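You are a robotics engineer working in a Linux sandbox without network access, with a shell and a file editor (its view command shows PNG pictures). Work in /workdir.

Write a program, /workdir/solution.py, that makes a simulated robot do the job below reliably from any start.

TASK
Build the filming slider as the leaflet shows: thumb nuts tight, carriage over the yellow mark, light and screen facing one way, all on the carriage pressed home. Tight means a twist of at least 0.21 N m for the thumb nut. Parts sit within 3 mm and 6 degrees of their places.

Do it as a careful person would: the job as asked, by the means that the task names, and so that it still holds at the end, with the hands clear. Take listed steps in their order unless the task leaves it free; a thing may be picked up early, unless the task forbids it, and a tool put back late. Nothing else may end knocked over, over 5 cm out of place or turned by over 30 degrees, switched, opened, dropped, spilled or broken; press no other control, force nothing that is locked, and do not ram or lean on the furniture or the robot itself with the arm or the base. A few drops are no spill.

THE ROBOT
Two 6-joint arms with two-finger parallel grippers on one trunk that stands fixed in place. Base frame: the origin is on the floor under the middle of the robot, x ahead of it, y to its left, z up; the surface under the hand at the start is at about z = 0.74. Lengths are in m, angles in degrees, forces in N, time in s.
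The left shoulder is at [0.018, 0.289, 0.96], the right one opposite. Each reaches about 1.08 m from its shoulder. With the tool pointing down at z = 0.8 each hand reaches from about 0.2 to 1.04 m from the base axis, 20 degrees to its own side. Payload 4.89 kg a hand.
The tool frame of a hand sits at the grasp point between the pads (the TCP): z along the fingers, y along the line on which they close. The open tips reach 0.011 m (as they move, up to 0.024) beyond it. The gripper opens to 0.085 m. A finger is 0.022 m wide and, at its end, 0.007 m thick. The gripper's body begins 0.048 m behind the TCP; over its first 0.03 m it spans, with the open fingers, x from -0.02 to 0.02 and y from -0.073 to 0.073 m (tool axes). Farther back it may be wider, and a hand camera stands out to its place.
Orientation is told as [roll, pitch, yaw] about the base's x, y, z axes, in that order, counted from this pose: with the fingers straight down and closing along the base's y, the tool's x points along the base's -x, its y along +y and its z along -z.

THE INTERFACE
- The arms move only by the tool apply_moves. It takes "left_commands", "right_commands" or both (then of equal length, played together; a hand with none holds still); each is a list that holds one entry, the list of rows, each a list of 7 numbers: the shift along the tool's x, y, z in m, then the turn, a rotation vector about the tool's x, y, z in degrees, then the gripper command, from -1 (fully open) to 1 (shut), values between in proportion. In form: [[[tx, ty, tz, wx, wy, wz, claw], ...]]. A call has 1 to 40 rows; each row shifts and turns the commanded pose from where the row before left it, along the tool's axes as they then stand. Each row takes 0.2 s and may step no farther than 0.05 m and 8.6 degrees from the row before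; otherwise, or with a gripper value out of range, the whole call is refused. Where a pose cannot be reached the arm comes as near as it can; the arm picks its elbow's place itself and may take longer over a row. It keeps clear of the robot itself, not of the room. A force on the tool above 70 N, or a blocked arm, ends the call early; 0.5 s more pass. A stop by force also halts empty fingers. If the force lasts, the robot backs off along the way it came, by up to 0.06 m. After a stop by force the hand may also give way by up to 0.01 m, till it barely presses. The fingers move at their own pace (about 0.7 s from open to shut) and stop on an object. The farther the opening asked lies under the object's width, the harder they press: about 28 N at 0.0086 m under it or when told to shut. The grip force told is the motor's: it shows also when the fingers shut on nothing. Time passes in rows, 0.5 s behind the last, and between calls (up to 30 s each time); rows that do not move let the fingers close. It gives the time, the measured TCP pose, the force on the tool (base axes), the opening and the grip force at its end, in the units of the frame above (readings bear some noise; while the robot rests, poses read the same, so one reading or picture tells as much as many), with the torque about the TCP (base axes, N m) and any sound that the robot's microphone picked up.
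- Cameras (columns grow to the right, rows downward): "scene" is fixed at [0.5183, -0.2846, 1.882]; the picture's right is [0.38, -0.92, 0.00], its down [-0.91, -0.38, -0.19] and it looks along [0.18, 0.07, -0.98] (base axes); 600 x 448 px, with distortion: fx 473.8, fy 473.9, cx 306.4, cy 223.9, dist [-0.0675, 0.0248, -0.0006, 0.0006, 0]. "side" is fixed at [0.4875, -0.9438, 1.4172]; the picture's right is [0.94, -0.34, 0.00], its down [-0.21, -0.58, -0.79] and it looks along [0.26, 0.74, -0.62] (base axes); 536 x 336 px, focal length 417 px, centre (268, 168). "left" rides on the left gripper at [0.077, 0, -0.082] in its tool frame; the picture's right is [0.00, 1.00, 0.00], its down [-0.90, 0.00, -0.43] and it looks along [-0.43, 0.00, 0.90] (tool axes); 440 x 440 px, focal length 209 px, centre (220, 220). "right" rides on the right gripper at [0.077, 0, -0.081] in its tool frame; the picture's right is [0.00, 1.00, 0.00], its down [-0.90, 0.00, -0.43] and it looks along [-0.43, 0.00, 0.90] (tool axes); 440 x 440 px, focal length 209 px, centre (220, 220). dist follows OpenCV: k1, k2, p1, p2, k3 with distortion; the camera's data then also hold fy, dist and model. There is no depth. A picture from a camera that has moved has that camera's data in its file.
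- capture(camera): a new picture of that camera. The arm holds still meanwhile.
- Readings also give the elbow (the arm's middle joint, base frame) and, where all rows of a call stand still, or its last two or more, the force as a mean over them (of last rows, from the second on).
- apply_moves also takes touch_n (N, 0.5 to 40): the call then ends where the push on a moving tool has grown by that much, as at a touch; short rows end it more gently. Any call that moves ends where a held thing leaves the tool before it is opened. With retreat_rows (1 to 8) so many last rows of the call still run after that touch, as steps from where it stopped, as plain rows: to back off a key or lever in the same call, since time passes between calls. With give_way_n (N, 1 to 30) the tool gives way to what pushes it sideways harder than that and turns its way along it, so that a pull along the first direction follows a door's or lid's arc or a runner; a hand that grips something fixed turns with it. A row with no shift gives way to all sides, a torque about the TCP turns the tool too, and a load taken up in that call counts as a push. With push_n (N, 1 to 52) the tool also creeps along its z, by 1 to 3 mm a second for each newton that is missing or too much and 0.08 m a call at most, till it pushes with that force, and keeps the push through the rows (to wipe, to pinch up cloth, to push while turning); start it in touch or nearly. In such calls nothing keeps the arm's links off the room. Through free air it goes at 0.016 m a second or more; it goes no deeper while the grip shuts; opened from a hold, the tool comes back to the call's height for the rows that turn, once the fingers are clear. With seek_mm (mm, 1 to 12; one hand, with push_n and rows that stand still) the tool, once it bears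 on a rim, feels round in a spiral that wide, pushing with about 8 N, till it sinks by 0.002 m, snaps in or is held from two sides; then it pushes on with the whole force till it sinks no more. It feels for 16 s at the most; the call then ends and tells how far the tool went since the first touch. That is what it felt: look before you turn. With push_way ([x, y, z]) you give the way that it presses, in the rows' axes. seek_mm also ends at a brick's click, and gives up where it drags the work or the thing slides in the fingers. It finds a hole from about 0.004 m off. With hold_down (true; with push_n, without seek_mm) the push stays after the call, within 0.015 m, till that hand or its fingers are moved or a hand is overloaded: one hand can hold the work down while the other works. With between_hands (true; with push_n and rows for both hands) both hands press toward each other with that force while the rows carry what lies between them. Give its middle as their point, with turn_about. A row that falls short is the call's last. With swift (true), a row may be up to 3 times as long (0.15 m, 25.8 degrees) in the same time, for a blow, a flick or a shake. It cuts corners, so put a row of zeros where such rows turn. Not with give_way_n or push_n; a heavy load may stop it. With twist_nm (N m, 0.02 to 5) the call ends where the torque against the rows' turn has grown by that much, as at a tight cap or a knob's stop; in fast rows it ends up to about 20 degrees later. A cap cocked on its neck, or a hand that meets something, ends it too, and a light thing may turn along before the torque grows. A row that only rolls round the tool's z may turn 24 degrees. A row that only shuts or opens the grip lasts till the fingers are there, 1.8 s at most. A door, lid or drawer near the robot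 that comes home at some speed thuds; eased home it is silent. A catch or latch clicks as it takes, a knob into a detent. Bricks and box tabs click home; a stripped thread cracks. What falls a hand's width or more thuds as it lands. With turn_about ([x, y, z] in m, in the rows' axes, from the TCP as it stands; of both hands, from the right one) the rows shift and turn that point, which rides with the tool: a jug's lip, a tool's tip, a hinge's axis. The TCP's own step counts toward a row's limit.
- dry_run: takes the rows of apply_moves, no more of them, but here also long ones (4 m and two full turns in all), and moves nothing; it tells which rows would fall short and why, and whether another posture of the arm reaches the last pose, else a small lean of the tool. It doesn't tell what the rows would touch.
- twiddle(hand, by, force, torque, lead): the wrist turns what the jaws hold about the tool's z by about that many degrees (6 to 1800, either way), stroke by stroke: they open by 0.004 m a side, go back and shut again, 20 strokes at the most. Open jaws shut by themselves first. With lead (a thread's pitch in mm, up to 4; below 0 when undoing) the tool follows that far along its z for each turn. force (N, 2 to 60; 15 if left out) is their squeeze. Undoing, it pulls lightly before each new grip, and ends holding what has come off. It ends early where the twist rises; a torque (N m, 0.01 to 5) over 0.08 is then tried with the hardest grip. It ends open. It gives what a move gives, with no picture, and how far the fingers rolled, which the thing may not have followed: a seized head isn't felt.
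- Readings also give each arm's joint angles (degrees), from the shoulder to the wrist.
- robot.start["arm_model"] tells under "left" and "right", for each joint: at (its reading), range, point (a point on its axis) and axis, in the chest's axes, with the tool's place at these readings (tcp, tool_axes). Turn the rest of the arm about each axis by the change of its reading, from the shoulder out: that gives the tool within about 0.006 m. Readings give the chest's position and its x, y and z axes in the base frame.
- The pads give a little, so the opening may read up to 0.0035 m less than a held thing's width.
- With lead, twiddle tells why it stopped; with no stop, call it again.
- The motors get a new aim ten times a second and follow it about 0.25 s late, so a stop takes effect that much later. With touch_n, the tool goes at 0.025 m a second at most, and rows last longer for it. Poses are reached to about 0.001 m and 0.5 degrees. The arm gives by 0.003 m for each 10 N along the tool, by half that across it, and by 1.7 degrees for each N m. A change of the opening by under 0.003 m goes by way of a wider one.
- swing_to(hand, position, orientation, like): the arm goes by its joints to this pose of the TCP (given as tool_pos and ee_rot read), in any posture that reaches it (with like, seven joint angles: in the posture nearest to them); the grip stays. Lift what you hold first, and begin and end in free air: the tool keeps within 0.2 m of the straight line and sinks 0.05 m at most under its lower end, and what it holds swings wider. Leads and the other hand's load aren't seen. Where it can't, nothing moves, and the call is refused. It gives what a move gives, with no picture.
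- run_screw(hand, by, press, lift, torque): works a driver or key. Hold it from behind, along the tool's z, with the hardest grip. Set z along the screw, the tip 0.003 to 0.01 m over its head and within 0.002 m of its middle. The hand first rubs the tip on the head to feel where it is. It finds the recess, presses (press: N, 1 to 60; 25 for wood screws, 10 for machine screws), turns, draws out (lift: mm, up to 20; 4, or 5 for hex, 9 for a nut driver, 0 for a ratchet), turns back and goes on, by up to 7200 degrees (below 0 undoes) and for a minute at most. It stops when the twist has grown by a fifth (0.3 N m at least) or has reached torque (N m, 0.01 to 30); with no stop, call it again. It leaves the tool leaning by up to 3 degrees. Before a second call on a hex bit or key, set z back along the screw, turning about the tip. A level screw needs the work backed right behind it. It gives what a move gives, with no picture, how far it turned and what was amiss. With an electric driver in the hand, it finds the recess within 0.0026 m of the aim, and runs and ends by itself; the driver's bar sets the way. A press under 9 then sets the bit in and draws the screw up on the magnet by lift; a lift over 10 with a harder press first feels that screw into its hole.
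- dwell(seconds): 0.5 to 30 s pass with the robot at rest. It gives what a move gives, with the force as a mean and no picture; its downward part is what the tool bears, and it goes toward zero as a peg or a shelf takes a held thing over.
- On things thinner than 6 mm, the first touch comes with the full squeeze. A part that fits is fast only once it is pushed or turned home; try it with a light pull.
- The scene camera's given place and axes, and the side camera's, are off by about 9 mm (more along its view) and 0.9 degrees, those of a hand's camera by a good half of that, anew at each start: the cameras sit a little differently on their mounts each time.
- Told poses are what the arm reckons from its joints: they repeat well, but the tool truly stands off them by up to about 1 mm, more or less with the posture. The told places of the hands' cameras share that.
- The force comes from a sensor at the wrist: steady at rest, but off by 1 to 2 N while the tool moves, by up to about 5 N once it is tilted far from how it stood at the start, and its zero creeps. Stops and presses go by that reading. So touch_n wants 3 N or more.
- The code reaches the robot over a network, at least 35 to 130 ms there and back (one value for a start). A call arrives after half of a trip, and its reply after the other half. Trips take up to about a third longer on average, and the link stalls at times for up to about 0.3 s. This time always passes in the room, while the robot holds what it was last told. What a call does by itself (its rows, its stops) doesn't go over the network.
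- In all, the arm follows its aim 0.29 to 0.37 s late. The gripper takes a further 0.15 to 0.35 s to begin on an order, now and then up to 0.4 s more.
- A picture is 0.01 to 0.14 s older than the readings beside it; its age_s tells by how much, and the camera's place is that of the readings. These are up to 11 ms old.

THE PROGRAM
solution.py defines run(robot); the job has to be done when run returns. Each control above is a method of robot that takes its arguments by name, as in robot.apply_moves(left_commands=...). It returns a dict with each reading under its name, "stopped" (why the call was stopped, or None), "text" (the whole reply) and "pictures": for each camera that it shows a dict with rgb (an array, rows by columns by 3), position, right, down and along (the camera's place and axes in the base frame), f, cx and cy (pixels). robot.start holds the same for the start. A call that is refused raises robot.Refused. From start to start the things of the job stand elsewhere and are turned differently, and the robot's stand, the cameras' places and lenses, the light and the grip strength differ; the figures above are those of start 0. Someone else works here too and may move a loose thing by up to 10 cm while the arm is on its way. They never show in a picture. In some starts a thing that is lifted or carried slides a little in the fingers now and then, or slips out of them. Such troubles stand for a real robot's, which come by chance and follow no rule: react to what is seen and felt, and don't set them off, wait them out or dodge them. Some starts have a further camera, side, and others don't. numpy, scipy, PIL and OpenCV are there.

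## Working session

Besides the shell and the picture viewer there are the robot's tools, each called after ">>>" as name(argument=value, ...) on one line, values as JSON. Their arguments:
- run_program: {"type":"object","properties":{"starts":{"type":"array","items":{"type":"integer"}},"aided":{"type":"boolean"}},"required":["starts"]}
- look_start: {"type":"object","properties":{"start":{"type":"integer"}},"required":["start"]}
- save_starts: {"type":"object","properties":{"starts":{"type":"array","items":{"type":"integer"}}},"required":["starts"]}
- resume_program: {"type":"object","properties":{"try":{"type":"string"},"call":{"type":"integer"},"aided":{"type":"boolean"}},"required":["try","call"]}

Start 0 reads:
clock: 0.0
left_tool_pos: [0.5468, 0.1243, 1.048]
left_ee_rot: [0.0, 0.0, 0.0]
left_contact_force: [0.0, 0.0, 0.0]
left_torque: [0.0, 0.0, 0.0]
left_grip_width: 0.0853
left_finger_force: 0.1
left_joint angles: [17.7, 9.7, 0.0, 93.4, 103.2, 90.0, 17.7]
left_elbow: [0.126, 0.392, 1.3788]
right_tool_pos: [0.5412, -0.4247, 1.0224]
right_ee_rot: [0.0, 0.0, 0.0]
right_contact_force: [0.0, 0.0, 0.0]
right_torque: [0.0, 0.0, 0.0]
right_grip_width: 0.0853
right_finger_force: 0.1
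right_joint angles: [-16.7, -1.5, 0.0, 109.4, 107.9, 90.0, -16.8]
right_elbow: [0.0511, -0.4101, 1.385]
chest position: [0.0, -0.0001, 0.96]
chest axes: [[1.0, 0.0, 0.0], [0.0, 1.0, 0.0], [0.0, 0.0, 1.0]]
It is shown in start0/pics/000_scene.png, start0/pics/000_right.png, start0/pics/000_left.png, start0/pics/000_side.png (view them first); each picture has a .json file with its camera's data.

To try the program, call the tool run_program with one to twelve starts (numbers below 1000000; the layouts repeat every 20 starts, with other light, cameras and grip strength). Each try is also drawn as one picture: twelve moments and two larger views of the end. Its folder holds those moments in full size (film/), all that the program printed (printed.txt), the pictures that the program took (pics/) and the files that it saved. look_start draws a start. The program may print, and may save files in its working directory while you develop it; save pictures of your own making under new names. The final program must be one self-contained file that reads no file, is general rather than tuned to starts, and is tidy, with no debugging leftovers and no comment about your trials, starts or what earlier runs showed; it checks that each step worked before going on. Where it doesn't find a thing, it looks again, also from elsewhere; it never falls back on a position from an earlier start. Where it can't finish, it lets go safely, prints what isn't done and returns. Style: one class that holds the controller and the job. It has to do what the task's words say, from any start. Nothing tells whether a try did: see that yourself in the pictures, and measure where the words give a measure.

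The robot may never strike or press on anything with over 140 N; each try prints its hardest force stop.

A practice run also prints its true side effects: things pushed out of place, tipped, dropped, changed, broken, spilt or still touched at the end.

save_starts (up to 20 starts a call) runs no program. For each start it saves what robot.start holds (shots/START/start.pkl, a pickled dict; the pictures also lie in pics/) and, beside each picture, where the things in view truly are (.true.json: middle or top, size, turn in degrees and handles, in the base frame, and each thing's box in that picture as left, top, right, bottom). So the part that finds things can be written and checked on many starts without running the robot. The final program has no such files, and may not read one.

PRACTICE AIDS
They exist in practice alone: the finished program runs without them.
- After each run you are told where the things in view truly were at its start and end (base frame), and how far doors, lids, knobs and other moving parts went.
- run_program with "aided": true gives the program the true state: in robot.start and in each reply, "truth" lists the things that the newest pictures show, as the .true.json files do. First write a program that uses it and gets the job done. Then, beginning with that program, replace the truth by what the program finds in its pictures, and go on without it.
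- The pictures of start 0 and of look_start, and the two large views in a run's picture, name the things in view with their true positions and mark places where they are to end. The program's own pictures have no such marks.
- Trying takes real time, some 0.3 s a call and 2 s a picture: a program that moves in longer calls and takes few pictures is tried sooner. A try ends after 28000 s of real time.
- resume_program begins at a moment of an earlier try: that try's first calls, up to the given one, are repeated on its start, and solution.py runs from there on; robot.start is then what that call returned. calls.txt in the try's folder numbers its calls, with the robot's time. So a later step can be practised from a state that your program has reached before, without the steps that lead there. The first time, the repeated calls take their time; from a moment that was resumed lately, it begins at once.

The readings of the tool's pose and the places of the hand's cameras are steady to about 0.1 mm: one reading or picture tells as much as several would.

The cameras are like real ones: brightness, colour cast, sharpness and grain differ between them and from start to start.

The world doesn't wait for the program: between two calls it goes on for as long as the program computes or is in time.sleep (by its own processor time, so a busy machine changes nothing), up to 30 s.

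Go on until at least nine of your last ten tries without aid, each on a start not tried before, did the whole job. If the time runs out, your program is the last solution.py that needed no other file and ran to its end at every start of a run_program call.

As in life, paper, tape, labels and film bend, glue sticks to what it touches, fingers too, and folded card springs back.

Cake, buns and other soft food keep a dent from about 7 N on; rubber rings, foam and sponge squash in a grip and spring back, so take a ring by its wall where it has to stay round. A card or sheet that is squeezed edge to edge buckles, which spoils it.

```bash
cd /workdir; ls -laR . | head -50; for f in start0/pics/*.json; do echo $f; cat $f; echo; done; nproc; free -g; python3 -c "import cv2, scipy, numpy; print(cv2.__version__, scipy.__version__, numpy.__version__)"
```

```text
.:
total 16
drwxr-xr-x  4 agent agent 4096 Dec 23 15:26 .
drwxr-xr-x 22 root  root  4096 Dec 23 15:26 ..
drwxr-xr-x  2 agent agent 4096 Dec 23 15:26 pics
drwxr-xr-x  3 agent agent 4096 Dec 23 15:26 start0

./pics:
total 8
drwxr-xr-x 2 agent agent 4096 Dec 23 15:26 .
drwxr-xr-x 4 agent agent 4096 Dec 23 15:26 ..

./start0:
total 12
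drwxr-xr-x 3 agent agent 4096 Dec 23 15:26 .
drwxr-xr-x 4 agent agent 4096 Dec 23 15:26 ..
drwxr-xr-x 2 agent agent 4096 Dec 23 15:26 pics

./start0/pics:
total 1228
drwxr-xr-x 2 agent agent   4096 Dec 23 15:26 .
drwxr-xr-x 3 agent agent   4096 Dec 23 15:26 ..
-rw-r--r-- 1 agent agent    192 Jan  1  1970 000_left.json
-rw-r--r-- 1 agent agent 239204 Jan  1  1970 000_left.png
-rw-r--r-- 1 agent agent    198 Jan  1  1970 000_right.json
-rw-r--r-- 1 agent agent 249071 Jan  1  1970 000_right.png
-rw-r--r-- 1 agent agent    276 Jan  1  1970 000_scene.json
-rw-r--r-- 1 agent agent 421953 Jan  1  1970 000_scene.png
-rw-r--r-- 1 agent agent    199 Jan  1  1970 000_side.json
-rw-r--r-- 1 agent agent 312867 Jan  1  1970 000_side.png
start0/pics/000_left.json
{"position": [0.4695, 0.1238, 1.1289], "right": [0.0001, 1.0, -0.0003], "down": [0.9024, 0.0, 0.4309], "along": [0.4309, -0.0003, -0.9024], "f": 209.1, "cx": 220.0, "cy": 220.0, "age_s": 0.02}
start0/pics/000_right.json
{"position": [0.4651, -0.4247, 1.1045], "right": [-0.0001, 1.0, -0.0003], "down": [0.9026, 0.0002, 0.4306], "along": [0.4306, -0.0002, -0.9026], "f": 209.1, "cx": 220.0, "cy": 220.0, "age_s": 0.032}
start0/pics/000_scene.json
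{"position": [0.5183, -0.2846, 1.882], "right": [0.3823, -0.924, 0.0], "down": [-0.9072, -0.3754, -0.1901], "along": [0.1757, 0.0727, -0.9818], "f": 473.8, "cx": 306.4, "cy": 223.9, "fy": 473.9, "dist": [-0.0675, 0.0248, -0.0006, 0.0006, 0], "model": "radial", "age_s": 0.107}
start0/pics/000_side.json
{"position": [0.4875, -0.9438, 1.4172], "right": [0.9417, -0.3365, 0.0], "down": [-0.2076, -0.5809, -0.7871], "along": [0.2649, 0.7412, -0.6169], "f": 417.0, "cx": 268.0, "cy": 168.0, "age_s": 0.108}
2
               total        used        free      shared  buff/cache   available
Mem:               3           0           3           0           0           3
Swap:              0           0           0
4.12.0 1.16.1 2.3.5
```

View /workdir/start0/pics/000_scene.png

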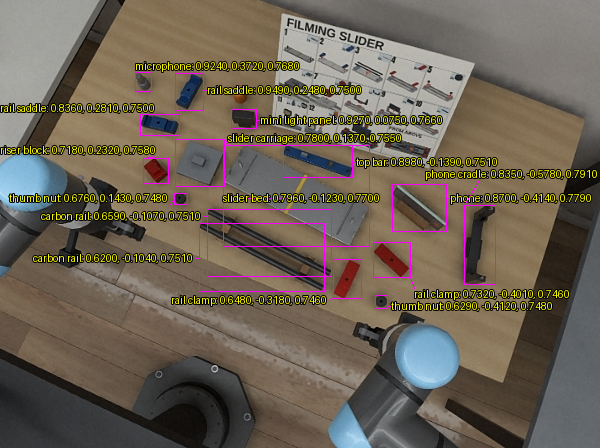

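View /workdir/start0/pics/000_right.png

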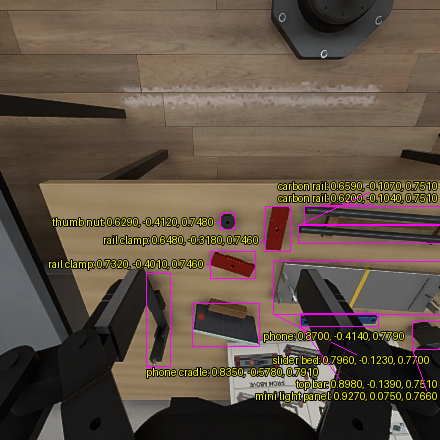

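View /workdir/start0/pics/000_left.png

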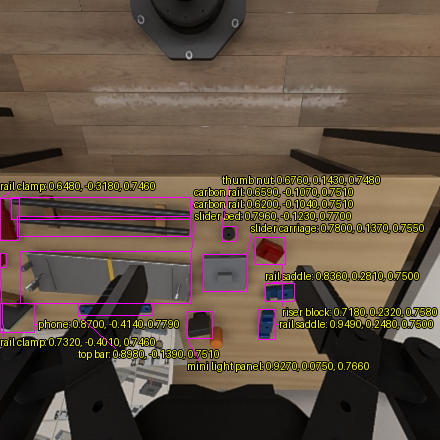

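View /workdir/start0/pics/000_side.png

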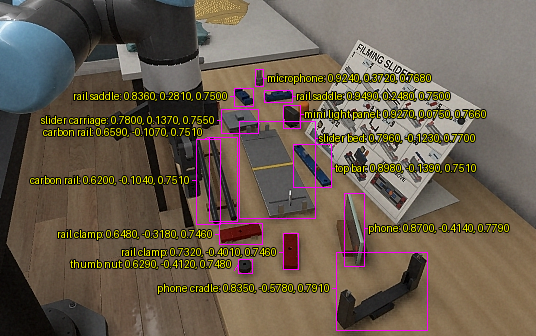

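>>> save_starts(starts=[0,1,2,3,4,5,6,7,8,9,10,11,12,13,14,15,16,17,18,19])

```text
shots/0: start.pkl, pics/000_scene.true.json, pics/000_right.true.json, pics/000_left.true.json, pics/000_side.true.json
shots/1: start.pkl, pics/000_scene.true.json, pics/000_right.true.json, pics/000_left.true.json, pics/000_side.true.json
shots/2: start.pkl, pics/000_scene.true.json, pics/000_right.true.json, pics/000_left.true.json, pics/000_side.true.json
shots/3: start.pkl, pics/000_scene.true.json, pics/000_right.true.json, pics/000_left.true.json, pics/000_side.true.json
shots/4: start.pkl, pics/000_scene.true.json, pics/000_right.true.json, pics/000_left.true.json, pics/000_side.true.json
shots/5: start.pkl, pics/000_scene.true.json, pics/000_right.true.json, pics/000_left.true.json, pics/000_side.true.json
shots/6: start.pkl, pics/000_scene.true.json, pics/000_right.true.json, pics/000_left.true.json, pics/000_side.true.json
shots/7: start.pkl, pics/000_scene.true.json, pics/000_right.true.json, pics/000_left.true.json, pics/000_side.true.json
shots/8: start.pkl, pics/000_scene.true.json, pics/000_right.true.json, pics/000_left.true.json, pics/000_side.true.json
shots/9: start.pkl, pics/000_scene.true.json, pics/000_right.true.json, pics/000_left.true.json, pics/000_side.true.json
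shots/10: start.pkl, pics/000_scene.true.json, pics/000_right.true.json, pics/000_left.true.json, pics/000_side.true.json
shots/11: start.pkl, pics/000_scene.true.json, pics/000_right.true.json, pics/000_left.true.json, pics/000_side.true.json
shots/12: start.pkl, pics/000_scene.true.json, pics/000_right.true.json, pics/000_left.true.json, pics/000_side.true.json
shots/13: start.pkl, pics/000_scene.true.json, pics/000_right.true.json, pics/000_left.true.json, pics/000_side.true.json
shots/14: start.pkl, pics/000_scene.true.json, pics/000_right.true.json, pics/000_left.true.json, pics/000_side.true.json
shots/15: start.pkl, pics/000_scene.true.json, pics/000_right.true.json, pics/000_left.true.json, pics/000_side.true.json
shots/16: start.pkl, pics/000_scene.true.json, pics/000_right.true.json, pics/000_left.true.json, pics/000_side.true.json
shots/17: start.pkl, pics/000_scene.true.json, pics/000_right.true.json, pics/000_left.true.json, pics/000_side.true.json
shots/18: start.pkl, pics/000_scene.true.json, pics/000_right.true.json, pics/000_left.true.json, pics/000_side.true.json
shots/19: start.pkl, pics/000_scene.true.json, pics/000_right.true.json, pics/000_left.true.json, pics/000_side.true.json
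```

```bash
cd /workdir; ls -la shots/0 shots/0/pics; cat shots/0/pics/000_scene.true.json; python3 -c "
import pickle
d=pickle.load(open('shots/0/start.pkl','rb'))
for k,v in d.items():
    if k=='pictures':
        for c,p in v.items(): print(c,{a:(b.shape if a=='rgb' else b) for a,b in p.items()})
    else: print(k,':',v)
"; which gcc g++ cc; pip list 2>/dev/null
```

```text
shots/0:
total 2468
drwxr-xr-x  3 agent agent    4096 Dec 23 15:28 .
drwxr-xr-x 22 agent agent    4096 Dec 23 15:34 ..
drwxr-xr-x  2 agent agent    4096 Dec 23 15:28 pics
-rw-r--r--  1 agent agent 2513401 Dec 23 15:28 start.pkl

shots/0/pics:
total 1208
drwxr-xr-x 2 agent agent   4096 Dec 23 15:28 .
drwxr-xr-x 3 agent agent   4096 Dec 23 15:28 ..
-rw-r--r-- 1 agent agent    192 Jan  1  1970 000_left.json
-rw-r--r-- 1 agent agent 227301 Jan  1  1970 000_left.png
-rw-r--r-- 1 agent agent   2650 Jan  1  1970 000_left.true.json
-rw-r--r-- 1 agent agent    198 Jan  1  1970 000_right.json
-rw-r--r-- 1 agent agent 244428 Jan  1  1970 000_right.png
-rw-r--r-- 1 agent agent   2577 Jan  1  1970 000_right.true.json
-rw-r--r-- 1 agent agent    276 Jan  1  1970 000_scene.json
-rw-r--r-- 1 agent agent 412131 Jan  1  1970 000_scene.png
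-rw-r--r-- 1 agent agent   2748 Jan  1  1970 000_scene.true.json
-rw-r--r-- 1 agent agent    199 Jan  1  1970 000_side.json
-rw-r--r-- 1 agent agent 306482 Jan  1  1970 000_side.png
-rw-r--r-- 1 agent agent   2689 Jan  1  1970 000_side.true.json
{"time_s": 0.0, "things": [{"name": "slider bed", "centre": [0.796, -0.123, 0.77], "size": [0.356, 0.11, 0.061], "yaw": -95.0, "tilt": 0, "foot_top_z": [0.74, 0.801], "box": [223, 145, 369, 246]}, {"name": "rail saddle", "centre": [0.949, 0.248, 0.75], "size": [0.03, 0.09, 0.02], "yaw": 88.0, "tilt": 0, "foot_top_z": [0.74, 0.76], "box": [175, 73, 203, 110]}, {"name": "carbon rail", "centre": [0.62, -0.104, 0.751], "size": [0.338, 0.015, 0.015], "yaw": -95.0, "tilt": 9, "foot_top_z": [0.743, 0.76], "box": [199, 223, 324, 291]}, {"name": "rail clamp", "centre": [0.648, -0.318, 0.746], "size": [0.03, 0.09, 0.012], "yaw": 86.0, "tilt": 0, "foot_top_z": [0.74, 0.752], "box": [333, 259, 361, 298]}, {"name": "rail saddle", "centre": [0.836, 0.281, 0.75], "size": [0.03, 0.09, 0.02], "yaw": 8.0, "tilt": 0, "foot_top_z": [0.74, 0.76], "box": [140, 114, 179, 135]}, {"name": "carbon rail", "centre": [0.659, -0.107, 0.751], "size": [0.338, 0.015, 0.015], "yaw": -95.0, "tilt": 9, "foot_top_z": [0.743, 0.76], "box": [207, 209, 331, 276]}, {"name": "rail clamp", "centre": [0.732, -0.401, 0.746], "size": [0.03, 0.09, 0.012], "yaw": -22.0, "tilt": 0, "foot_top_z": [0.74, 0.752], "box": [373, 242, 410, 277]}, {"name": "slider carriage", "centre": [0.78, 0.137, 0.755], "size": [0.096, 0.092, 0.03], "yaw": 91.0, "tilt": 0, "foot_top_z": [0.74, 0.77], "box": [175, 139, 224, 186]}, {"name": "phone", "centre": [0.87, -0.414, 0.779], "size": [0.147, 0.008, 0.071], "yaw": -108.0, "tilt": 0, "foot_top_z": [0.744, 0.815], "box": [392, 184, 446, 231]}, {"name":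 "thumb nut", "centre": [0.676, 0.143, 0.748], "size": [0.028, 0.028, 0.017], "yaw": 92.0, "tilt": 0, "foot_top_z": [0.74, 0.757], "box": [174, 193, 187, 204]}, {"name": "thumb nut", "centre": [0.629, -0.412, 0.748], "size": [0.028, 0.028, 0.017], "yaw": 180.0, "tilt": 0, "foot_top_z": [0.74, 0.757], "box": [375, 295, 387, 308]}, {"name": "riser block", "centre": [0.718, 0.232, 0.758], "size": [0.05, 0.036, 0.036], "yaw": 63.0, "tilt": 0, "foot_top_z": [0.74, 0.776], "box": [143, 158, 168, 183]}, {"name": "phone cradle", "centre": [0.835, -0.578, 0.791], "size": [0.176, 0.036, 0.102], "yaw": 11.0, "tilt": 0, "foot_top_z": [0.74, 0.842], "box": [464, 205, 495, 284]}, {"name": "top bar", "centre": [0.898, -0.139, 0.751], "size": [0.18, 0.024, 0.023], "yaw": -88.0, "tilt": 0, "foot_top_z": [0.74, 0.763], "box": [283, 145, 352, 177]}, {"name": "mini light panel", "centre": [0.927, 0.075, 0.766], "size": [0.056, 0.026, 0.053], "yaw": 105.0, "tilt": 0, "foot_top_z": [0.74, 0.793], "box": [231, 109, 256, 128]}, {"name": "microphone", "centre": [0.924, 0.372, 0.768], "size": [0.028, 0.028, 0.056], "yaw": -68.0, "tilt": 0, "foot_top_z": [0.74, 0.796], "box": [135, 72, 151, 91]}]}stopped : None
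text : clock: 0.0
left_tool_pos: [0.5468, 0.1243, 1.048]
left_ee_rot: [0.0, 0.0, 0.0]
left_contact_force: [0.0, 0.0, 0.0]
left_torque: [0.0, 0.0, 0.0]
left_grip_width: 0.0853
left_finger_force: 0.1
left_joint angles: [17.7, 9.7, 0.0, 93.4, 103.2, 90.0, 17.7]
left_elbow: [0.126, 0.392, 1.3788]
right_tool_pos: [0.5412, -0.4247, 1.0224]
right_ee_rot: [0.0, 0.0, 0.0]
right_contact_force: [0.0, 0.0, 0.0]
right_torque: [0.0, 0.0, 0.0]
right_grip_width: 0.0853
right_finger_force: 0.1
right_joint angles: [-16.7, -1.5, 0.0, 109.4, 107.9, 90.0, -16.8]
right_elbow: [0.0511, -0.4101, 1.385]
chest position: [0.0, -0.0001, 0.96]
chest axes: [[1.0, 0.0, 0.0], [0.0, 1.0, 0.0], [0.0, 0.0, 1.0]]
clock : 0.0
left_tool_pos : [0.5468, 0.1243, 1.048]
left_ee_rot : [0.0, 0.0, 0.0]
left_contact_force : [0.0, 0.0, 0.0]
left_torque : [0.0, 0.0, 0.0]
left_grip_width : 0.0853
left_finger_force : 0.1
left_joint angles : [17.7, 9.7, 0.0, 93.4, 103.2, 90.0, 17.7]
left_elbow : [0.126, 0.392, 1.3788]
right_tool_pos : [0.5412, -0.4247, 1.0224]
right_ee_rot : [0.0, 0.0, 0.0]
right_contact_force : [0.0, 0.0, 0.0]
right_torque : [0.0, 0.0, 0.0]
right_grip_width : 0.0853
right_finger_force : 0.1
right_joint angles : [-16.7, -1.5, 0.0, 109.4, 107.9, 90.0, -16.8]
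right_elbow : [0.0511, -0.4101, 1.385]
chest position : [0.0, -0.0001, 0.96]
chest axes : [[1.0, 0.0, 0.0], [0.0, 1.0, 0.0], [0.0, 0.0, 1.0]]
scene {'position': array([ 0.5183, -0.2846,  1.882 ]), 'right': array([ 0.3823, -0.924 ,  0.    ]), 'down': array([-0.9072, -0.3754, -0.1901]), 'along': array([ 0.1757,  0.0727, -0.9818]), 'f': 473.8, 'cx': 306.4, 'cy': 223.9, 'fy': 473.9, 'dist': array([-0.0675,  0.0248, -0.0006,  0.0006,  0.    ]), 'model': 'radial', 'age_s': 0.107, 'rgb': (448, 600, 3)}
right {'position': array([ 0.4651, -0.4247,  1.1045]), 'right': array([-1.e-04,  1.e+00, -3.e-04]), 'down': array([9.026e-01, 2.000e-04, 4.306e-01]), 'along': array([ 4.306e-01, -2.000e-04, -9.026e-01]), 'f': 209.1, 'cx': 220.0, 'cy': 220.0, 'age_s': 0.032, 'rgb': (440, 440, 3)}
left {'position': array([0.4695, 0.1238, 1.1289]), 'right': array([ 1.e-04,  1.e+00, -3.e-04]), 'down': array([0.9024, 0.    , 0.4309]), 'along': array([ 4.309e-01, -3.000e-04, -9.024e-01]), 'f': 209.1, 'cx': 220.0, 'cy': 220.0, 'age_s': 0.02, 'rgb': (440, 440, 3)}
side {'position': array([ 0.4875, -0.9438,  1.4172]), 'right': array([ 0.9417, -0.3365,  0.    ]), 'down': array([-0.2076, -0.5809, -0.7871]), 'along': array([ 0.2649,  0.7412, -0.6169]), 'f': 417.0, 'cx': 268.0, 'cy': 168.0, 'age_s': 0.108, 'rgb': (336, 536, 3)}
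arm_model : {'left': {'at': [17.67, 9.69, 0.0, 93.42, 103.16, 89.99, 17.69], 'range': [[-170.0, 170.0], [-95.0, 112.0], [0.0, 0.0], [2.0, 164.0], [-66.0, 273.0], [-170.0, 170.0], [-175.0, 175.0]], 'point': [[0.06, 0.42, 0.0], [0.0181, 0.2885, 0.0], [0.0181, 0.2885, 0.0], [0.126, 0.3916, 0.4189], [0.4898, 0.2757, 0.33], [0.4512, 0.1547, 0.33], [0.5466, 0.1243, 0.2301]], 'axis': [[0.0, 0.0, -1.0], [0.3035, 0.9528, 0.0], [0.0, 0.0, 0.0], [0.3035, 0.9528, 0.0], [-0.3035, -0.9528, 0.0], [0.9528, -0.3035, 0.0008], [-0.0007, 0.0005, 1.0]], 'slides': [False, False, False, False, False, False, False], 'tcp': [0.5467, 0.1243, 0.088], 'tool_axes': [[-1.0, -0.0003, -0.0007], [-0.0003, 1.0, -0.0005], [0.0007, -0.0005, -1.0]]}, 'right': {'at': [-16.73, -1.49, 0.0, 109.39, 107.92, 90.0, -16.75], 'range': [[-170.0, 170.0], [-95.0, 112.0], [0.0, 0.0], [2.0, 164.0], [-66.0, 273.0], [-170.0, 170.0], [-175.0, 175.0]], 'point': [[0.06, -0.42, 0.0], [0.0997, -0.2878, 0.0], [0.0997, -0.2878, 0.0], [0.0515, -0.4101, 0.4249], [0.4087, -0.5175, 0.3044], [0.4453, -0.3959, 0.3044], [0.541, -0.4247, 0.2044]], 'axis': [[0.0, 0.0, 1.0], [0.2879, 0.9577, 0.0], [0.0, 0.0, 0.0], [0.2879, 0.9577, 0.0], [-0.2879, -0.9577, 0.0], [-0.9577, 0.2879, -0.0003], [0.0003, -0.0001, -1.0]], 'slides': [False, False, False, False, False, False, False], 'tcp': [0.5411, -0.4247, 0.0624], 'tool_axes': [[-1.0, -0.0004, -0.0003], [-0.0004, 1.0, -0.0001], [0.0003, -0.0001, -1.0]]}}which: no gcc in (/usr/local/sbin:/usr/local/bin:/usr/sbin:/usr/bin:/sbin:/bin)
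which: no g++ in (/usr/local/sbin:/usr/local/bin:/usr/sbin:/usr/bin:/sbin:/bin)
which: no cc in (/usr/local/sbin:/usr/local/bin:/usr/sbin:/usr/bin:/sbin:/bin)
```

```bash
cd /workdir; mkdir -p v; python3 -c "
from PIL import Image
im=Image.open('shots/0/pics/000_scene.png'); im.crop((110,0,530,330)).resize((1680,1320),Image.LANCZOS).save('v/a.png')
ims=[Image.open(f'shots/{i}/pics/000_scene.png') for i in range(20)]
for k in range(2):
    W=Image.new('RGB',(1800,448*3+0))
    for j in range(9):
        W.paste(ims[1+k*9+j],((j%3)*600,(j//3)*448))
    W.save(f'v/all{k}.png')
"
```

```text
(no output)
```

View /workdir/v/a.png

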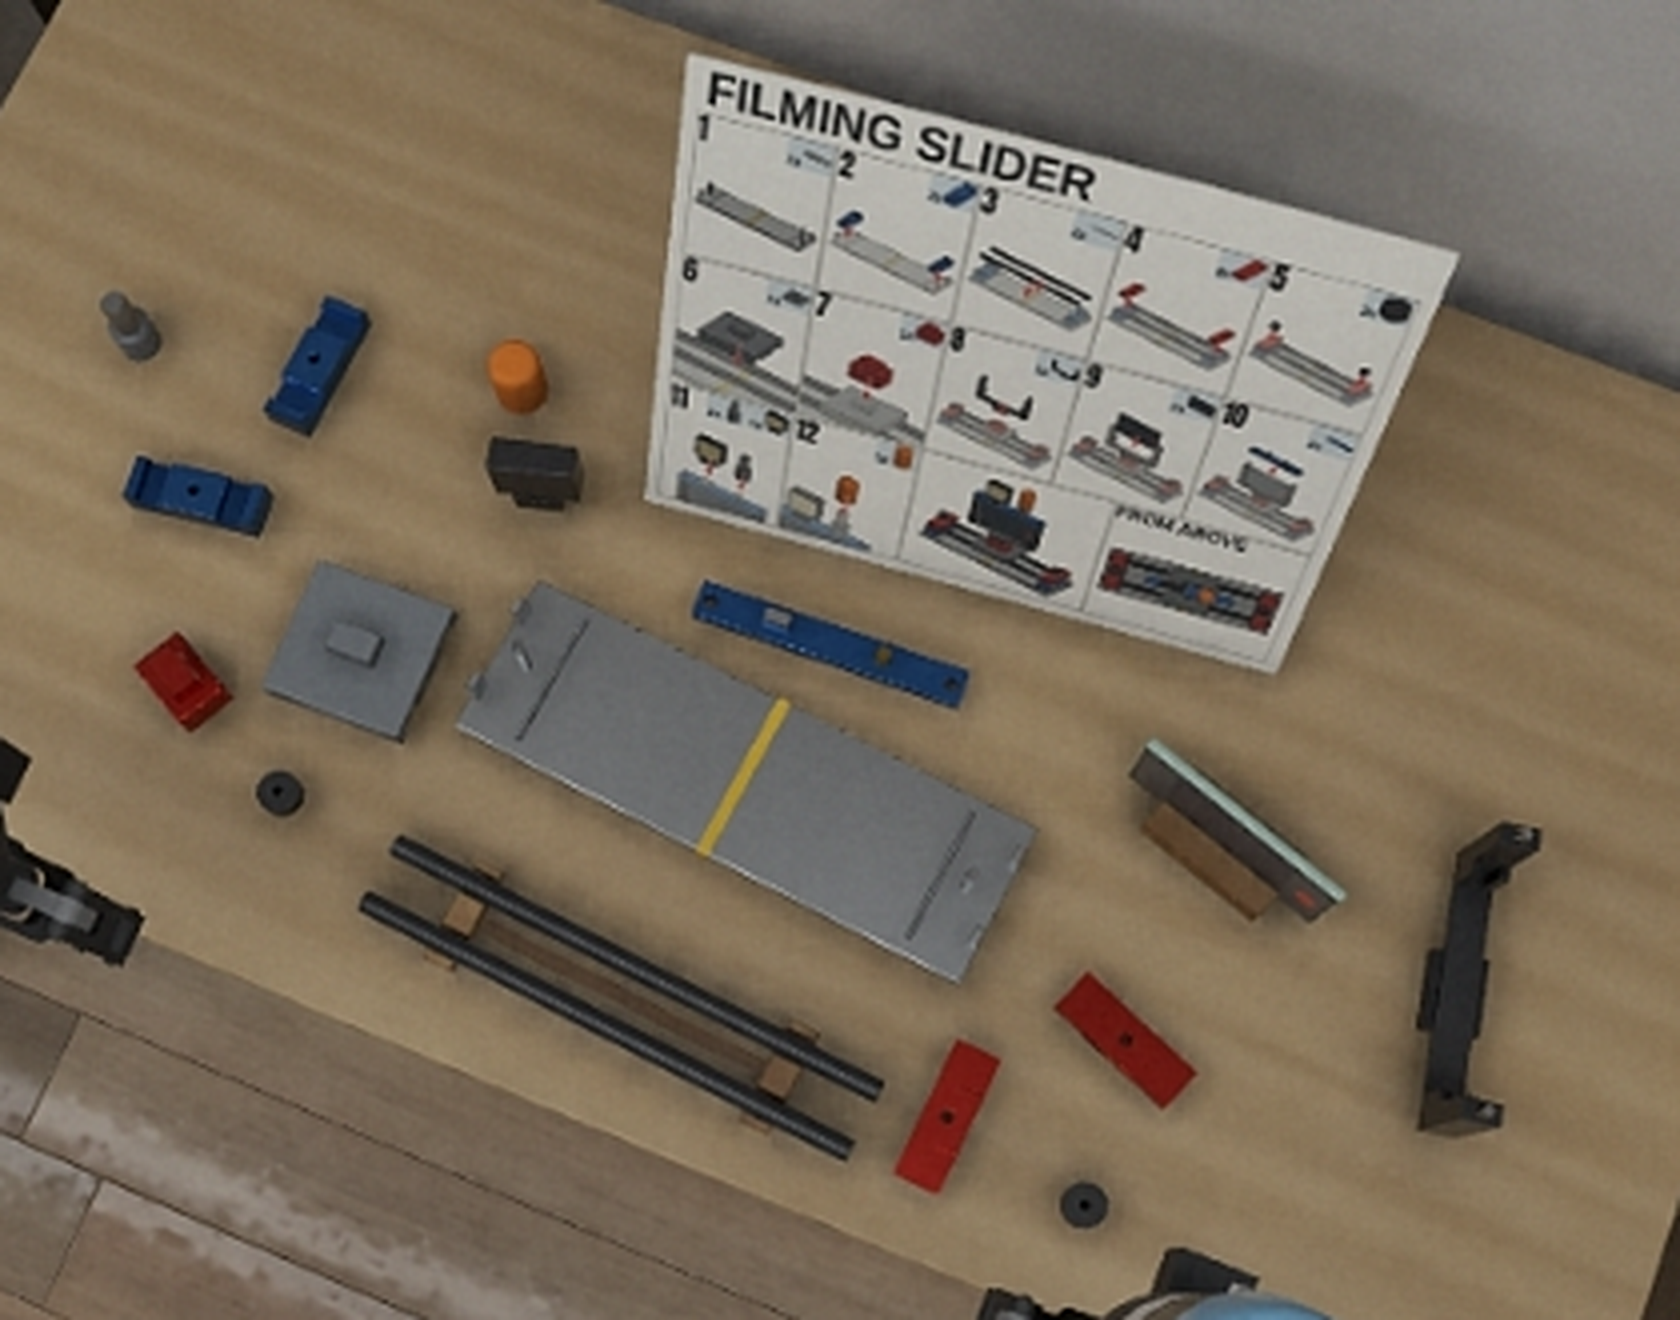

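View /workdir/v/all0.png

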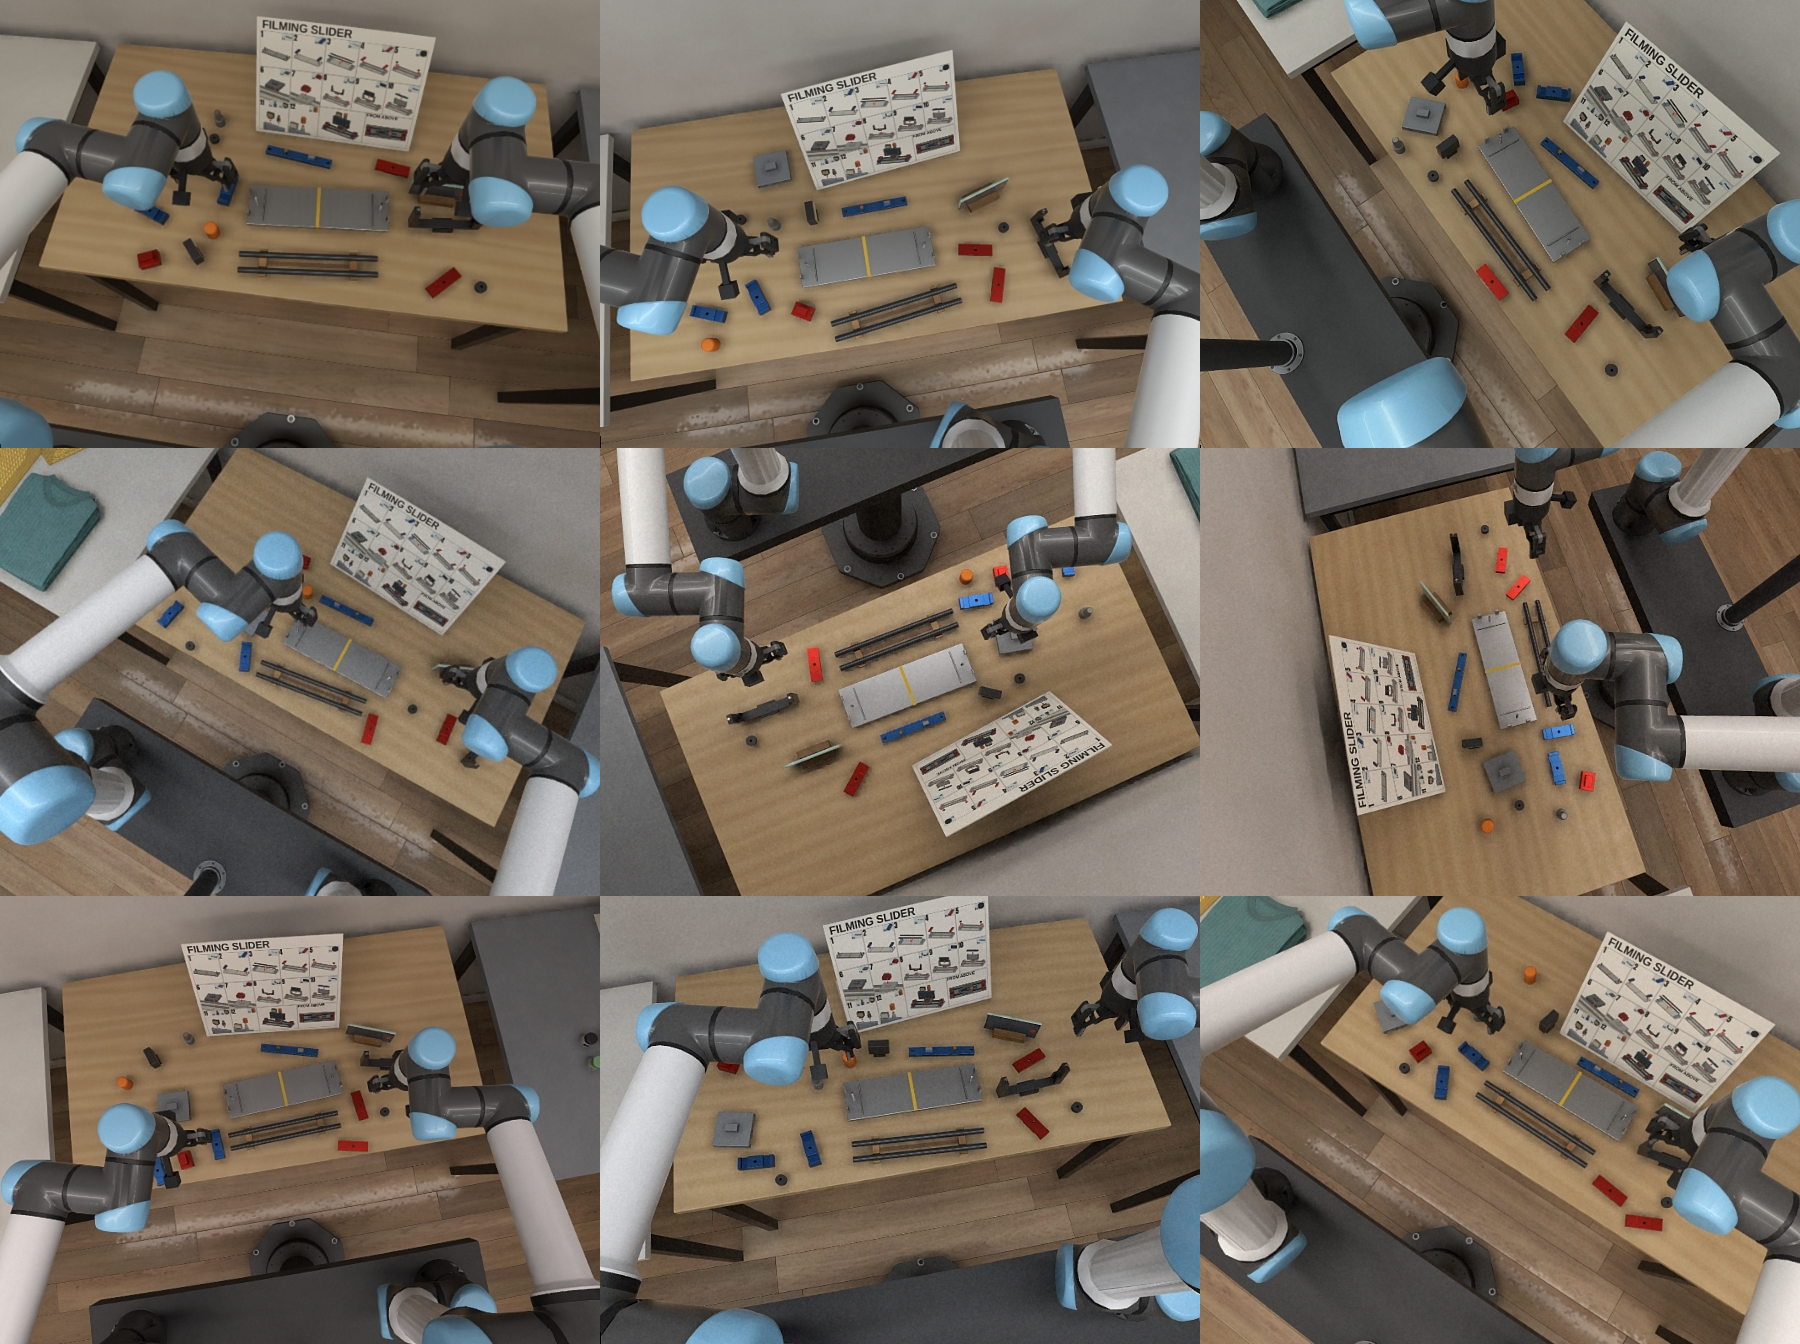

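```bash
cd /workdir; cat > lay.py <<'E'
import json,glob,pickle,numpy as np
for s in range(20):
    T={}
    for f in glob.glob(f'shots/{s}/pics/*.true.json'):
        for t in json.load(open(f))['things']:
            T[(t['name'],tuple(t['centre']))]=t
    d=pickle.load(open(f'shots/{s}/start.pkl','rb'))
    print('START',s,list(d['pictures']),d['left_tool_pos'],d['right_tool_pos'],d['left_ee_rot'],d['chest position'], d['pictures']['left']['f'], d['pictures']['right']['f'])
    print('   '+'; '.join(f"{k[0].split()[-1]} {t['centre'][0]:.2f},{t['centre'][1]:.2f},{t['yaw']:.0f}" for k,t in sorted(T.items())), 'z',T[[k for k in T if k[0]=='slider bed'][0]]['foot_top_z'])
    if s==1:
        for k,t in T.items(): print(k,t['size'],t.get('handles'))
E
python3 lay.py
```

```text
START 0 ['scene', 'right', 'left', 'side'] [0.5468, 0.1243, 1.048] [0.5412, -0.4247, 1.0224] [0.0, 0.0, 0.0] [0.0, -0.0001, 0.96] 209.1 209.1
   rail 0.62,-0.10,-95; rail 0.66,-0.11,-95; microphone 0.92,0.37,-68; panel 0.93,0.07,105; phone 0.87,-0.41,-108; cradle 0.83,-0.58,11; clamp 0.65,-0.32,86; clamp 0.73,-0.40,-22; saddle 0.84,0.28,8; saddle 0.95,0.25,88; block 0.72,0.23,63; bed 0.80,-0.12,-95; carriage 0.78,0.14,91; nut 0.63,-0.41,180; nut 0.68,0.14,92; bar 0.90,-0.14,-88 z [0.74, 0.801]
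START 1 ['scene', 'right', 'left', 'side'] [0.6696, 0.1973, 0.9935] [0.6972, -0.2805, 1.0182] [0.0, 0.0, 0.0] [-0.0002, -0.0001, 0.9598] 209.1 209.1
   rail 0.58,-0.02,-85; rail 0.62,-0.02,-85; microphone 0.97,0.27,-58; panel 0.59,0.26,41; phone 0.82,-0.33,-92; cradle 0.74,-0.34,-85; clamp 0.59,-0.35,-138; clamp 0.89,-0.21,170; saddle 0.69,0.39,-20; saddle 0.77,0.21,-98; block 0.56,0.37,113; bed 0.75,-0.03,-86; carriage 0.79,0.46,5; nut 0.59,-0.44,66; nut 0.92,0.28,-128; bar 0.89,0.04,82 z [0.74, 0.801]
('slider bed', (0.749, -0.029, 0.77)) [0.356, 0.11, 0.061] None
('rail saddle', (0.685, 0.394, 0.75)) [0.03, 0.09, 0.02] None
('carbon rail', (0.577, -0.023, 0.751)) [0.338, 0.015, 0.015] None
('rail clamp', (0.593, -0.35, 0.746)) [0.03, 0.09, 0.012] None
('rail saddle', (0.774, 0.209, 0.75)) [0.03, 0.09, 0.02] None
('carbon rail', (0.617, -0.02, 0.751)) [0.338, 0.015, 0.015] None
('rail clamp', (0.887, -0.211, 0.746)) [0.03, 0.09, 0.012] None
('slider carriage', (0.793, 0.462, 0.755)) [0.096, 0.092, 0.03] None
('phone', (0.821, -0.328, 0.779)) [0.147, 0.008, 0.071] None
('thumb nut', (0.917, 0.275, 0.748)) [0.028, 0.028, 0.017] None
('thumb nut', (0.59, -0.439, 0.748)) [0.028, 0.028, 0.017] None
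('riser block', (0.56, 0.366, 0.758)) [0.05, 0.036, 0.036] None
('phone cradle', (0.74, -0.345, 0.791)) [0.176, 0.036, 0.102] None
('top bar', (0.892, 0.04, 0.751)) [0.18, 0.024, 0.023] None
('mini light panel', (0.588, 0.255, 0.766)) [0.056, 0.026, 0.053] None
('microphone', (0.975, 0.272, 0.768)) [0.028, 0.028, 0.056] None
START 2 ['scene', 'right', 'left', 'side'] [0.557, 0.0628, 1.0741] [0.4982, -0.5748, 1.0446] [0.0, 0.0, -0.1] [0.0, -0.0001, 0.9602] 209.1 209.1
   rail 0.41,-0.21,-82; rail 0.45,-0.20,-82; microphone 0.71,0.09,129; panel 0.72,-0.02,3; phone 0.70,-0.48,-72; cradle 0.53,-0.63,-166; clamp 0.46,-0.48,72; clamp 0.56,-0.44,169; saddle 0.50,0.28,161; saddle 0.52,0.15,-69; block 0.47,0.04,61; bed 0.59,-0.15,-89; carriage 0.88,0.08,-86; nut 0.61,-0.52,108; nut 0.74,0.18,11; bar 0.72,-0.19,92 z [0.74, 0.801]
START 3 ['scene', 'right', 'left', 'side'] [0.5481, 0.1185, 1.0791] [0.6768, -0.3826, 1.0262] [0.0, 0.0, 0.0] [0.0, -0.0001, 0.96] 209.1 209.1
   rail 0.44,-0.06,-90; rail 0.48,-0.06,-90; microphone 0.39,0.28,-109; panel 0.49,0.20,-177; phone 0.70,-0.40,-99; cradle 0.59,-0.37,-86; clamp 0.38,-0.14,-178; clamp 0.49,-0.34,-78; saddle 0.78,0.29,149; saddle 0.81,0.17,46; block 0.70,0.23,171; bed 0.59,-0.02,85; carriage 0.49,0.32,131; nut 0.42,0.17,-54; nut 0.48,-0.46,-111; bar 0.72,-0.01,100 z [0.74, 0.801]
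START 4 ['scene', 'right', 'left', 'side'] [0.5873, 0.1346, 1.0724] [0.639, -0.3094, 1.0297] [0.0, 0.0, 0.0] [-0.0001, 0.0001, 0.96] 209.1 209.1
   rail 0.48,0.01,-82; rail 0.53,0.02,-82; microphone 0.73,0.23,141; panel 0.71,0.31,-36; phone 0.76,-0.34,-67; cradle 0.61,-0.51,-21; clamp 0.48,-0.19,-77; clamp 0.59,-0.40,93; saddle 0.49,0.24,-65; saddle 0.49,0.51,-100; block 0.84,0.24,99; bed 0.64,-0.01,-89; carriage 0.60,0.30,-95; nut 0.43,0.40,-139; nut 0.60,-0.28,163; bar 0.77,0.04,-87 z [0.74, 0.801]
START 5 ['scene', 'right', 'left', 'side'] [0.6408, 0.0862, 0.9945] [0.5071, -0.4593, 1.0474] [0.0, 0.0, 0.0] [0.0, 0.0002, 0.9598] 209.1 209.1
   rail 0.52,-0.15,-93; rail 0.56,-0.15,-93; microphone 0.67,0.35,-30; panel 0.77,0.02,-127; phone 0.73,-0.47,-92; cradle 0.57,-0.54,-94; clamp 0.51,-0.38,-105; clamp 0.84,-0.40,-142; saddle 0.52,0.37,69; saddle 0.53,0.09,-14; block 0.49,0.18,-14; bed 0.66,-0.17,-93; carriage 0.65,0.14,-14; nut 0.63,-0.61,-118; nut 0.76,0.11,139; bar 0.77,-0.20,-93 z [0.74, 0.801]
START 6 ['scene', 'right', 'left', 'side'] [0.5516, 0.1016, 1.0467] [0.5023, -0.2485, 1.0874] [-0.1, 0.0, 0.0] [-0.0, 0.0001, 0.9601] 209.1 209.1
   rail 0.47,-0.07,-95; rail 0.51,-0.07,-95; microphone 0.58,0.39,-7; panel 0.77,0.14,-10; phone 0.76,-0.31,-68; cradle 0.67,-0.41,-101; clamp 0.50,-0.30,124; clamp 0.52,-0.41,157; saddle 0.52,0.17,84; saddle 0.56,0.27,-5; block 0.49,0.33,-117; bed 0.62,-0.06,-91; carriage 0.70,0.23,-174; nut 0.54,-0.54,154; nut 0.69,0.33,-147; bar 0.76,-0.06,-115 z [0.74, 0.801]
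START 7 ['scene', 'right', 'left', 'side'] [0.5382, 0.1566, 1.0474] [0.6037, -0.3526, 0.9818] [0.0, 0.0, 0.0] [0.0, 0.0001, 0.9599] 209.1 209.1
   rail 0.55,-0.06,-87; rail 0.59,-0.06,-87; microphone 0.90,0.19,-57; panel 0.85,0.31,-161; phone 0.82,-0.37,-111; cradle 0.72,-0.41,-101; clamp 0.49,-0.26,-12; clamp 0.61,-0.30,-83; saddle 0.51,0.33,102; saddle 0.56,0.15,95; block 0.53,0.24,10; bed 0.70,-0.08,-87; carriage 0.69,0.26,-92; nut 0.58,-0.37,-91; nut 0.68,0.37,-49; bar 0.82,-0.12,75 z [0.74, 0.801]
START 8 ['scene', 'right', 'left', 'side'] [0.5825, 0.1408, 1.0716] [0.585, -0.4364, 1.0146] [0.1, -0.2, 0.1] [0.0004, 0.0, 0.9601] 209.1 209.1
   rail 0.45,-0.03,-94; rail 0.49,-0.03,-94; microphone 0.69,0.20,177; panel 0.76,0.03,82; phone 0.76,-0.34,-113; cradle 0.58,-0.35,-86; clamp 0.48,-0.33,-60; clamp 0.66,-0.37,21; saddle 0.50,0.38,176; saddle 0.51,0.24,-80; block 0.79,0.44,64; bed 0.62,-0.04,-91; carriage 0.60,0.43,78; nut 0.44,0.32,-38; nut 0.50,-0.46,145; bar 0.73,-0.14,-99 z [0.74, 0.801]
START 9 ['scene', 'right', 'left', 'side'] [0.6524, 0.1939, 0.9828] [0.6013, -0.29, 1.0631] [0.0, 0.0, 0.0] [-0.0, 0.0002, 0.9601] 209.1 209.1
   rail 0.57,-0.02,-91; rail 0.61,-0.02,-91; microphone 0.76,0.27,-55; panel 0.84,0.10,168; phone 0.79,-0.34,-89; cradle 0.69,-0.37,-78; clamp 0.52,-0.38,25; clamp 0.54,-0.27,173; saddle 0.55,0.24,119; saddle 0.66,0.21,171; block 0.59,0.34,161; bed 0.72,-0.05,-90; carriage 0.64,0.47,-126; nut 0.53,0.35,-8; nut 0.59,-0.41,121; bar 0.80,-0.12,-89 z [0.74, 0.801]
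START 10 ['scene', 'right', 'left', 'side'] [0.5316, 0.1774, 1.056] [0.6959, -0.3854, 1.0624] [0.0, 0.0, 0.0] [-0.0001, -0.0, 0.96] 209.1 209.1
   rail 0.44,-0.08,-86; rail 0.48,-0.07,-86; microphone 0.48,0.36,43; panel 0.46,0.17,-115; phone 0.71,-0.32,-52; cradle 0.59,-0.33,-98; clamp 0.38,-0.18,-176; clamp 0.41,-0.36,17; saddle 0.44,0.26,65; saddle 0.61,0.40,62; block 0.40,0.45,93; bed 0.61,-0.01,-84; carriage 0.63,0.28,105; nut 0.39,0.34,-154; nut 0.52,-0.30,-139; bar 0.72,0.00,-84 z [0.74, 0.801]
START 11 ['scene', 'right', 'left', 'side'] [0.6652, 0.1377, 1.0147] [0.5176, -0.3055, 1.0642] [0.0, 0.0, 0.0] [-0.0001, -0.0001, 0.9599] 209.1 209.1
   rail 0.66,-0.09,-81; rail 0.70,-0.08,-81; microphone 0.92,0.29,-99; panel 1.01,0.33,139; phone 0.82,-0.33,-130; cradle 0.91,-0.50,-141; clamp 0.67,-0.36,-94; clamp 0.69,-0.29,-96; saddle 0.62,0.13,-81; saddle 0.71,0.17,-173; block 0.83,0.20,-160; bed 0.81,-0.04,-91; carriage 0.73,0.40,-154; nut 0.61,-0.43,-63; nut 0.61,0.29,100; bar 0.94,-0.02,-82 z [0.74, 0.801]
START 12 ['scene', 'right', 'left', 'side'] [0.5249, 0.1968, 1.0886] [0.6035, -0.3323, 1.0415] [0.0, -0.1, -0.1] [0.0002, -0.0, 0.9599] 209.1 209.1
   rail 0.50,0.00,-87; rail 0.54,0.01,-87; microphone 0.81,0.17,-85; panel 0.80,0.23,-23; phone 0.82,-0.27,-120; cradle 0.76,-0.49,-87; clamp 0.60,-0.30,-117; clamp 0.69,-0.27,168; saddle 0.70,0.48,54; saddle 0.88,0.39,161; block 0.59,0.44,65; bed 0.68,-0.01,-89; carriage 0.68,0.25,153; nut 0.51,0.37,175; nut 0.57,-0.43,92; bar 0.82,-0.01,-98 z [0.74, 0.801]
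START 13 ['scene', 'right', 'left', 'side'] [0.6462, 0.0279, 0.988] [0.4268, -0.4336, 1.0437] [0.0, 0.0, -0.1] [-0.0001, 0.0001, 0.96] 209.1 209.1
   rail 0.48,-0.14,-91; rail 0.52,-0.14,-91; microphone 0.48,0.21,174; panel 0.76,-0.02,-77; phone 0.69,-0.45,-92; cradle 0.62,-0.47,-90; clamp 0.52,-0.45,-2; clamp 0.53,-0.58,107; saddle 0.49,0.10,-96; saddle 0.60,0.14,62; block 0.70,0.12,-33; bed 0.63,-0.18,-95; carriage 0.63,0.33,44; nut 0.46,-0.36,-29; nut 0.71,0.23,95; bar 0.77,-0.22,98 z [0.74, 0.801]
START 14 ['scene', 'right', 'left', 'side'] [0.5509, 0.1061, 1.0729] [0.5468, -0.4495, 1.0694] [0.0, 0.0, 0.1] [-0.0, -0.0, 0.9601] 209.1 209.1
   rail 0.47,-0.13,-97; rail 0.51,-0.14,-97; microphone 0.64,0.32,56; panel 0.76,0.26,-64; phone 0.73,-0.46,-77; cradle 0.57,-0.52,-175; clamp 0.45,-0.54,178; clamp 0.50,-0.37,91; saddle 0.55,0.20,102; saddle 0.55,0.07,-98; block 0.65,0.14,-38; bed 0.65,-0.15,-88; carriage 0.82,0.15,-8; nut 0.45,0.26,103; nut 0.68,-0.62,162; bar 0.78,-0.20,-90 z [0.74, 0.801]
START 15 ['scene', 'right', 'left', 'side'] [0.5965, 0.1112, 1.0565] [0.5806, -0.4263, 1.036] [0.0, 0.0, 0.0] [0.0001, 0.0001, 0.9601] 209.1 209.1
   rail 0.58,-0.09,-87; rail 0.62,-0.08,-87; microphone 0.95,0.09,-153; panel 0.86,0.13,-153; phone 0.86,-0.40,-122; cradle 0.71,-0.48,-128; clamp 0.58,-0.35,-73; clamp 0.61,-0.49,177; saddle 0.65,0.39,80; saddle 0.66,0.24,128; block 0.92,0.29,-156; bed 0.74,-0.11,-90; carriage 0.74,0.14,-94; nut 0.55,-0.52,137; nut 0.86,0.37,-140; bar 0.87,-0.05,-102 z [0.74, 0.801]
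START 16 ['scene', 'right', 'left', 'side'] [0.5583, 0.0468, 1.06] [0.5752, -0.3431, 1.0007] [0.0, 0.0, 0.0] [0.0, -0.0001, 0.96] 209.1 209.1
   rail 0.44,-0.11,-93; rail 0.48,-0.11,-93; microphone 0.61,0.34,-158; panel 0.87,0.19,136; phone 0.72,-0.35,-76; cradle 0.61,-0.43,96; clamp 0.43,-0.54,132; clamp 0.45,-0.37,-131; saddle 0.47,0.41,162; saddle 0.49,0.22,-85; block 0.71,0.00,27; bed 0.58,-0.05,-92; carriage 0.62,0.22,-107; nut 0.38,-0.24,-149; nut 0.40,0.24,-102; bar 0.70,-0.17,81 z [0.74, 0.801]
START 17 ['scene', 'right', 'left', 'side'] [0.6413, 0.0878, 0.9893] [0.5928, -0.3274, 1.057] [0.0, 0.0, 0.0] [-0.0, 0.0002, 0.9599] 209.1 209.1
   rail 0.59,-0.09,-89; rail 0.63,-0.09,-89; microphone 0.56,0.35,37; panel 0.83,0.09,-81; phone 0.89,-0.41,-115; cradle 0.74,-0.43,-72; clamp 0.59,-0.34,-105; clamp 0.60,-0.59,-151; saddle 0.72,0.33,-155; saddle 0.83,0.22,167; block 0.57,0.17,168; bed 0.73,-0.09,-91; carriage 0.70,0.16,-88; nut 0.63,-0.45,-97; nut 0.94,0.27,100; bar 0.85,-0.18,83 z [0.74, 0.801]
START 18 ['scene', 'right', 'left', 'side'] [0.5609, 0.0084, 1.0596] [0.5033, -0.5458, 1.0673] [0.0, 0.0, 0.0] [-0.0001, -0.0002, 0.9602] 209.1 209.1
   rail 0.52,-0.10,-85; rail 0.56,-0.10,-85; microphone 0.85,-0.19,-106; panel 0.81,-0.06,-7; phone 0.83,-0.48,-66; cradle 0.74,-0.48,95; clamp 0.55,-0.36,94; clamp 0.62,-0.64,135; saddle 0.54,0.16,-101; saddle 0.62,0.28,143; block 0.93,0.21,-87; bed 0.71,-0.17,-90; carriage 0.67,0.13,-90; nut 0.50,0.23,-31; nut 0.54,-0.48,93; bar 0.80,-0.23,-91 z [0.74, 0.801]
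START 19 ['scene', 'right', 'left', 'side'] [0.552, 0.0966, 1.0679] [0.5647, -0.433, 0.9861] [0.0, 0.0, 0.0] [0.0, 0.0, 0.96] 209.1 209.1
   rail 0.45,-0.05,-99; rail 0.49,-0.06,-99; microphone 0.72,0.11,-93; panel 0.76,0.20,-120; phone 0.70,-0.34,-71; cradle 0.57,-0.47,-70; clamp 0.38,-0.20,176; clamp 0.48,-0.34,-105; saddle 0.51,0.18,67; saddle 0.66,0.23,169; block 0.53,0.25,2; bed 0.60,-0.05,-90; carriage 0.45,0.40,-55; nut 0.58,-0.31,-157; nut 0.60,0.36,-152; bar 0.71,-0.10,95 z [0.74, 0.801]
```

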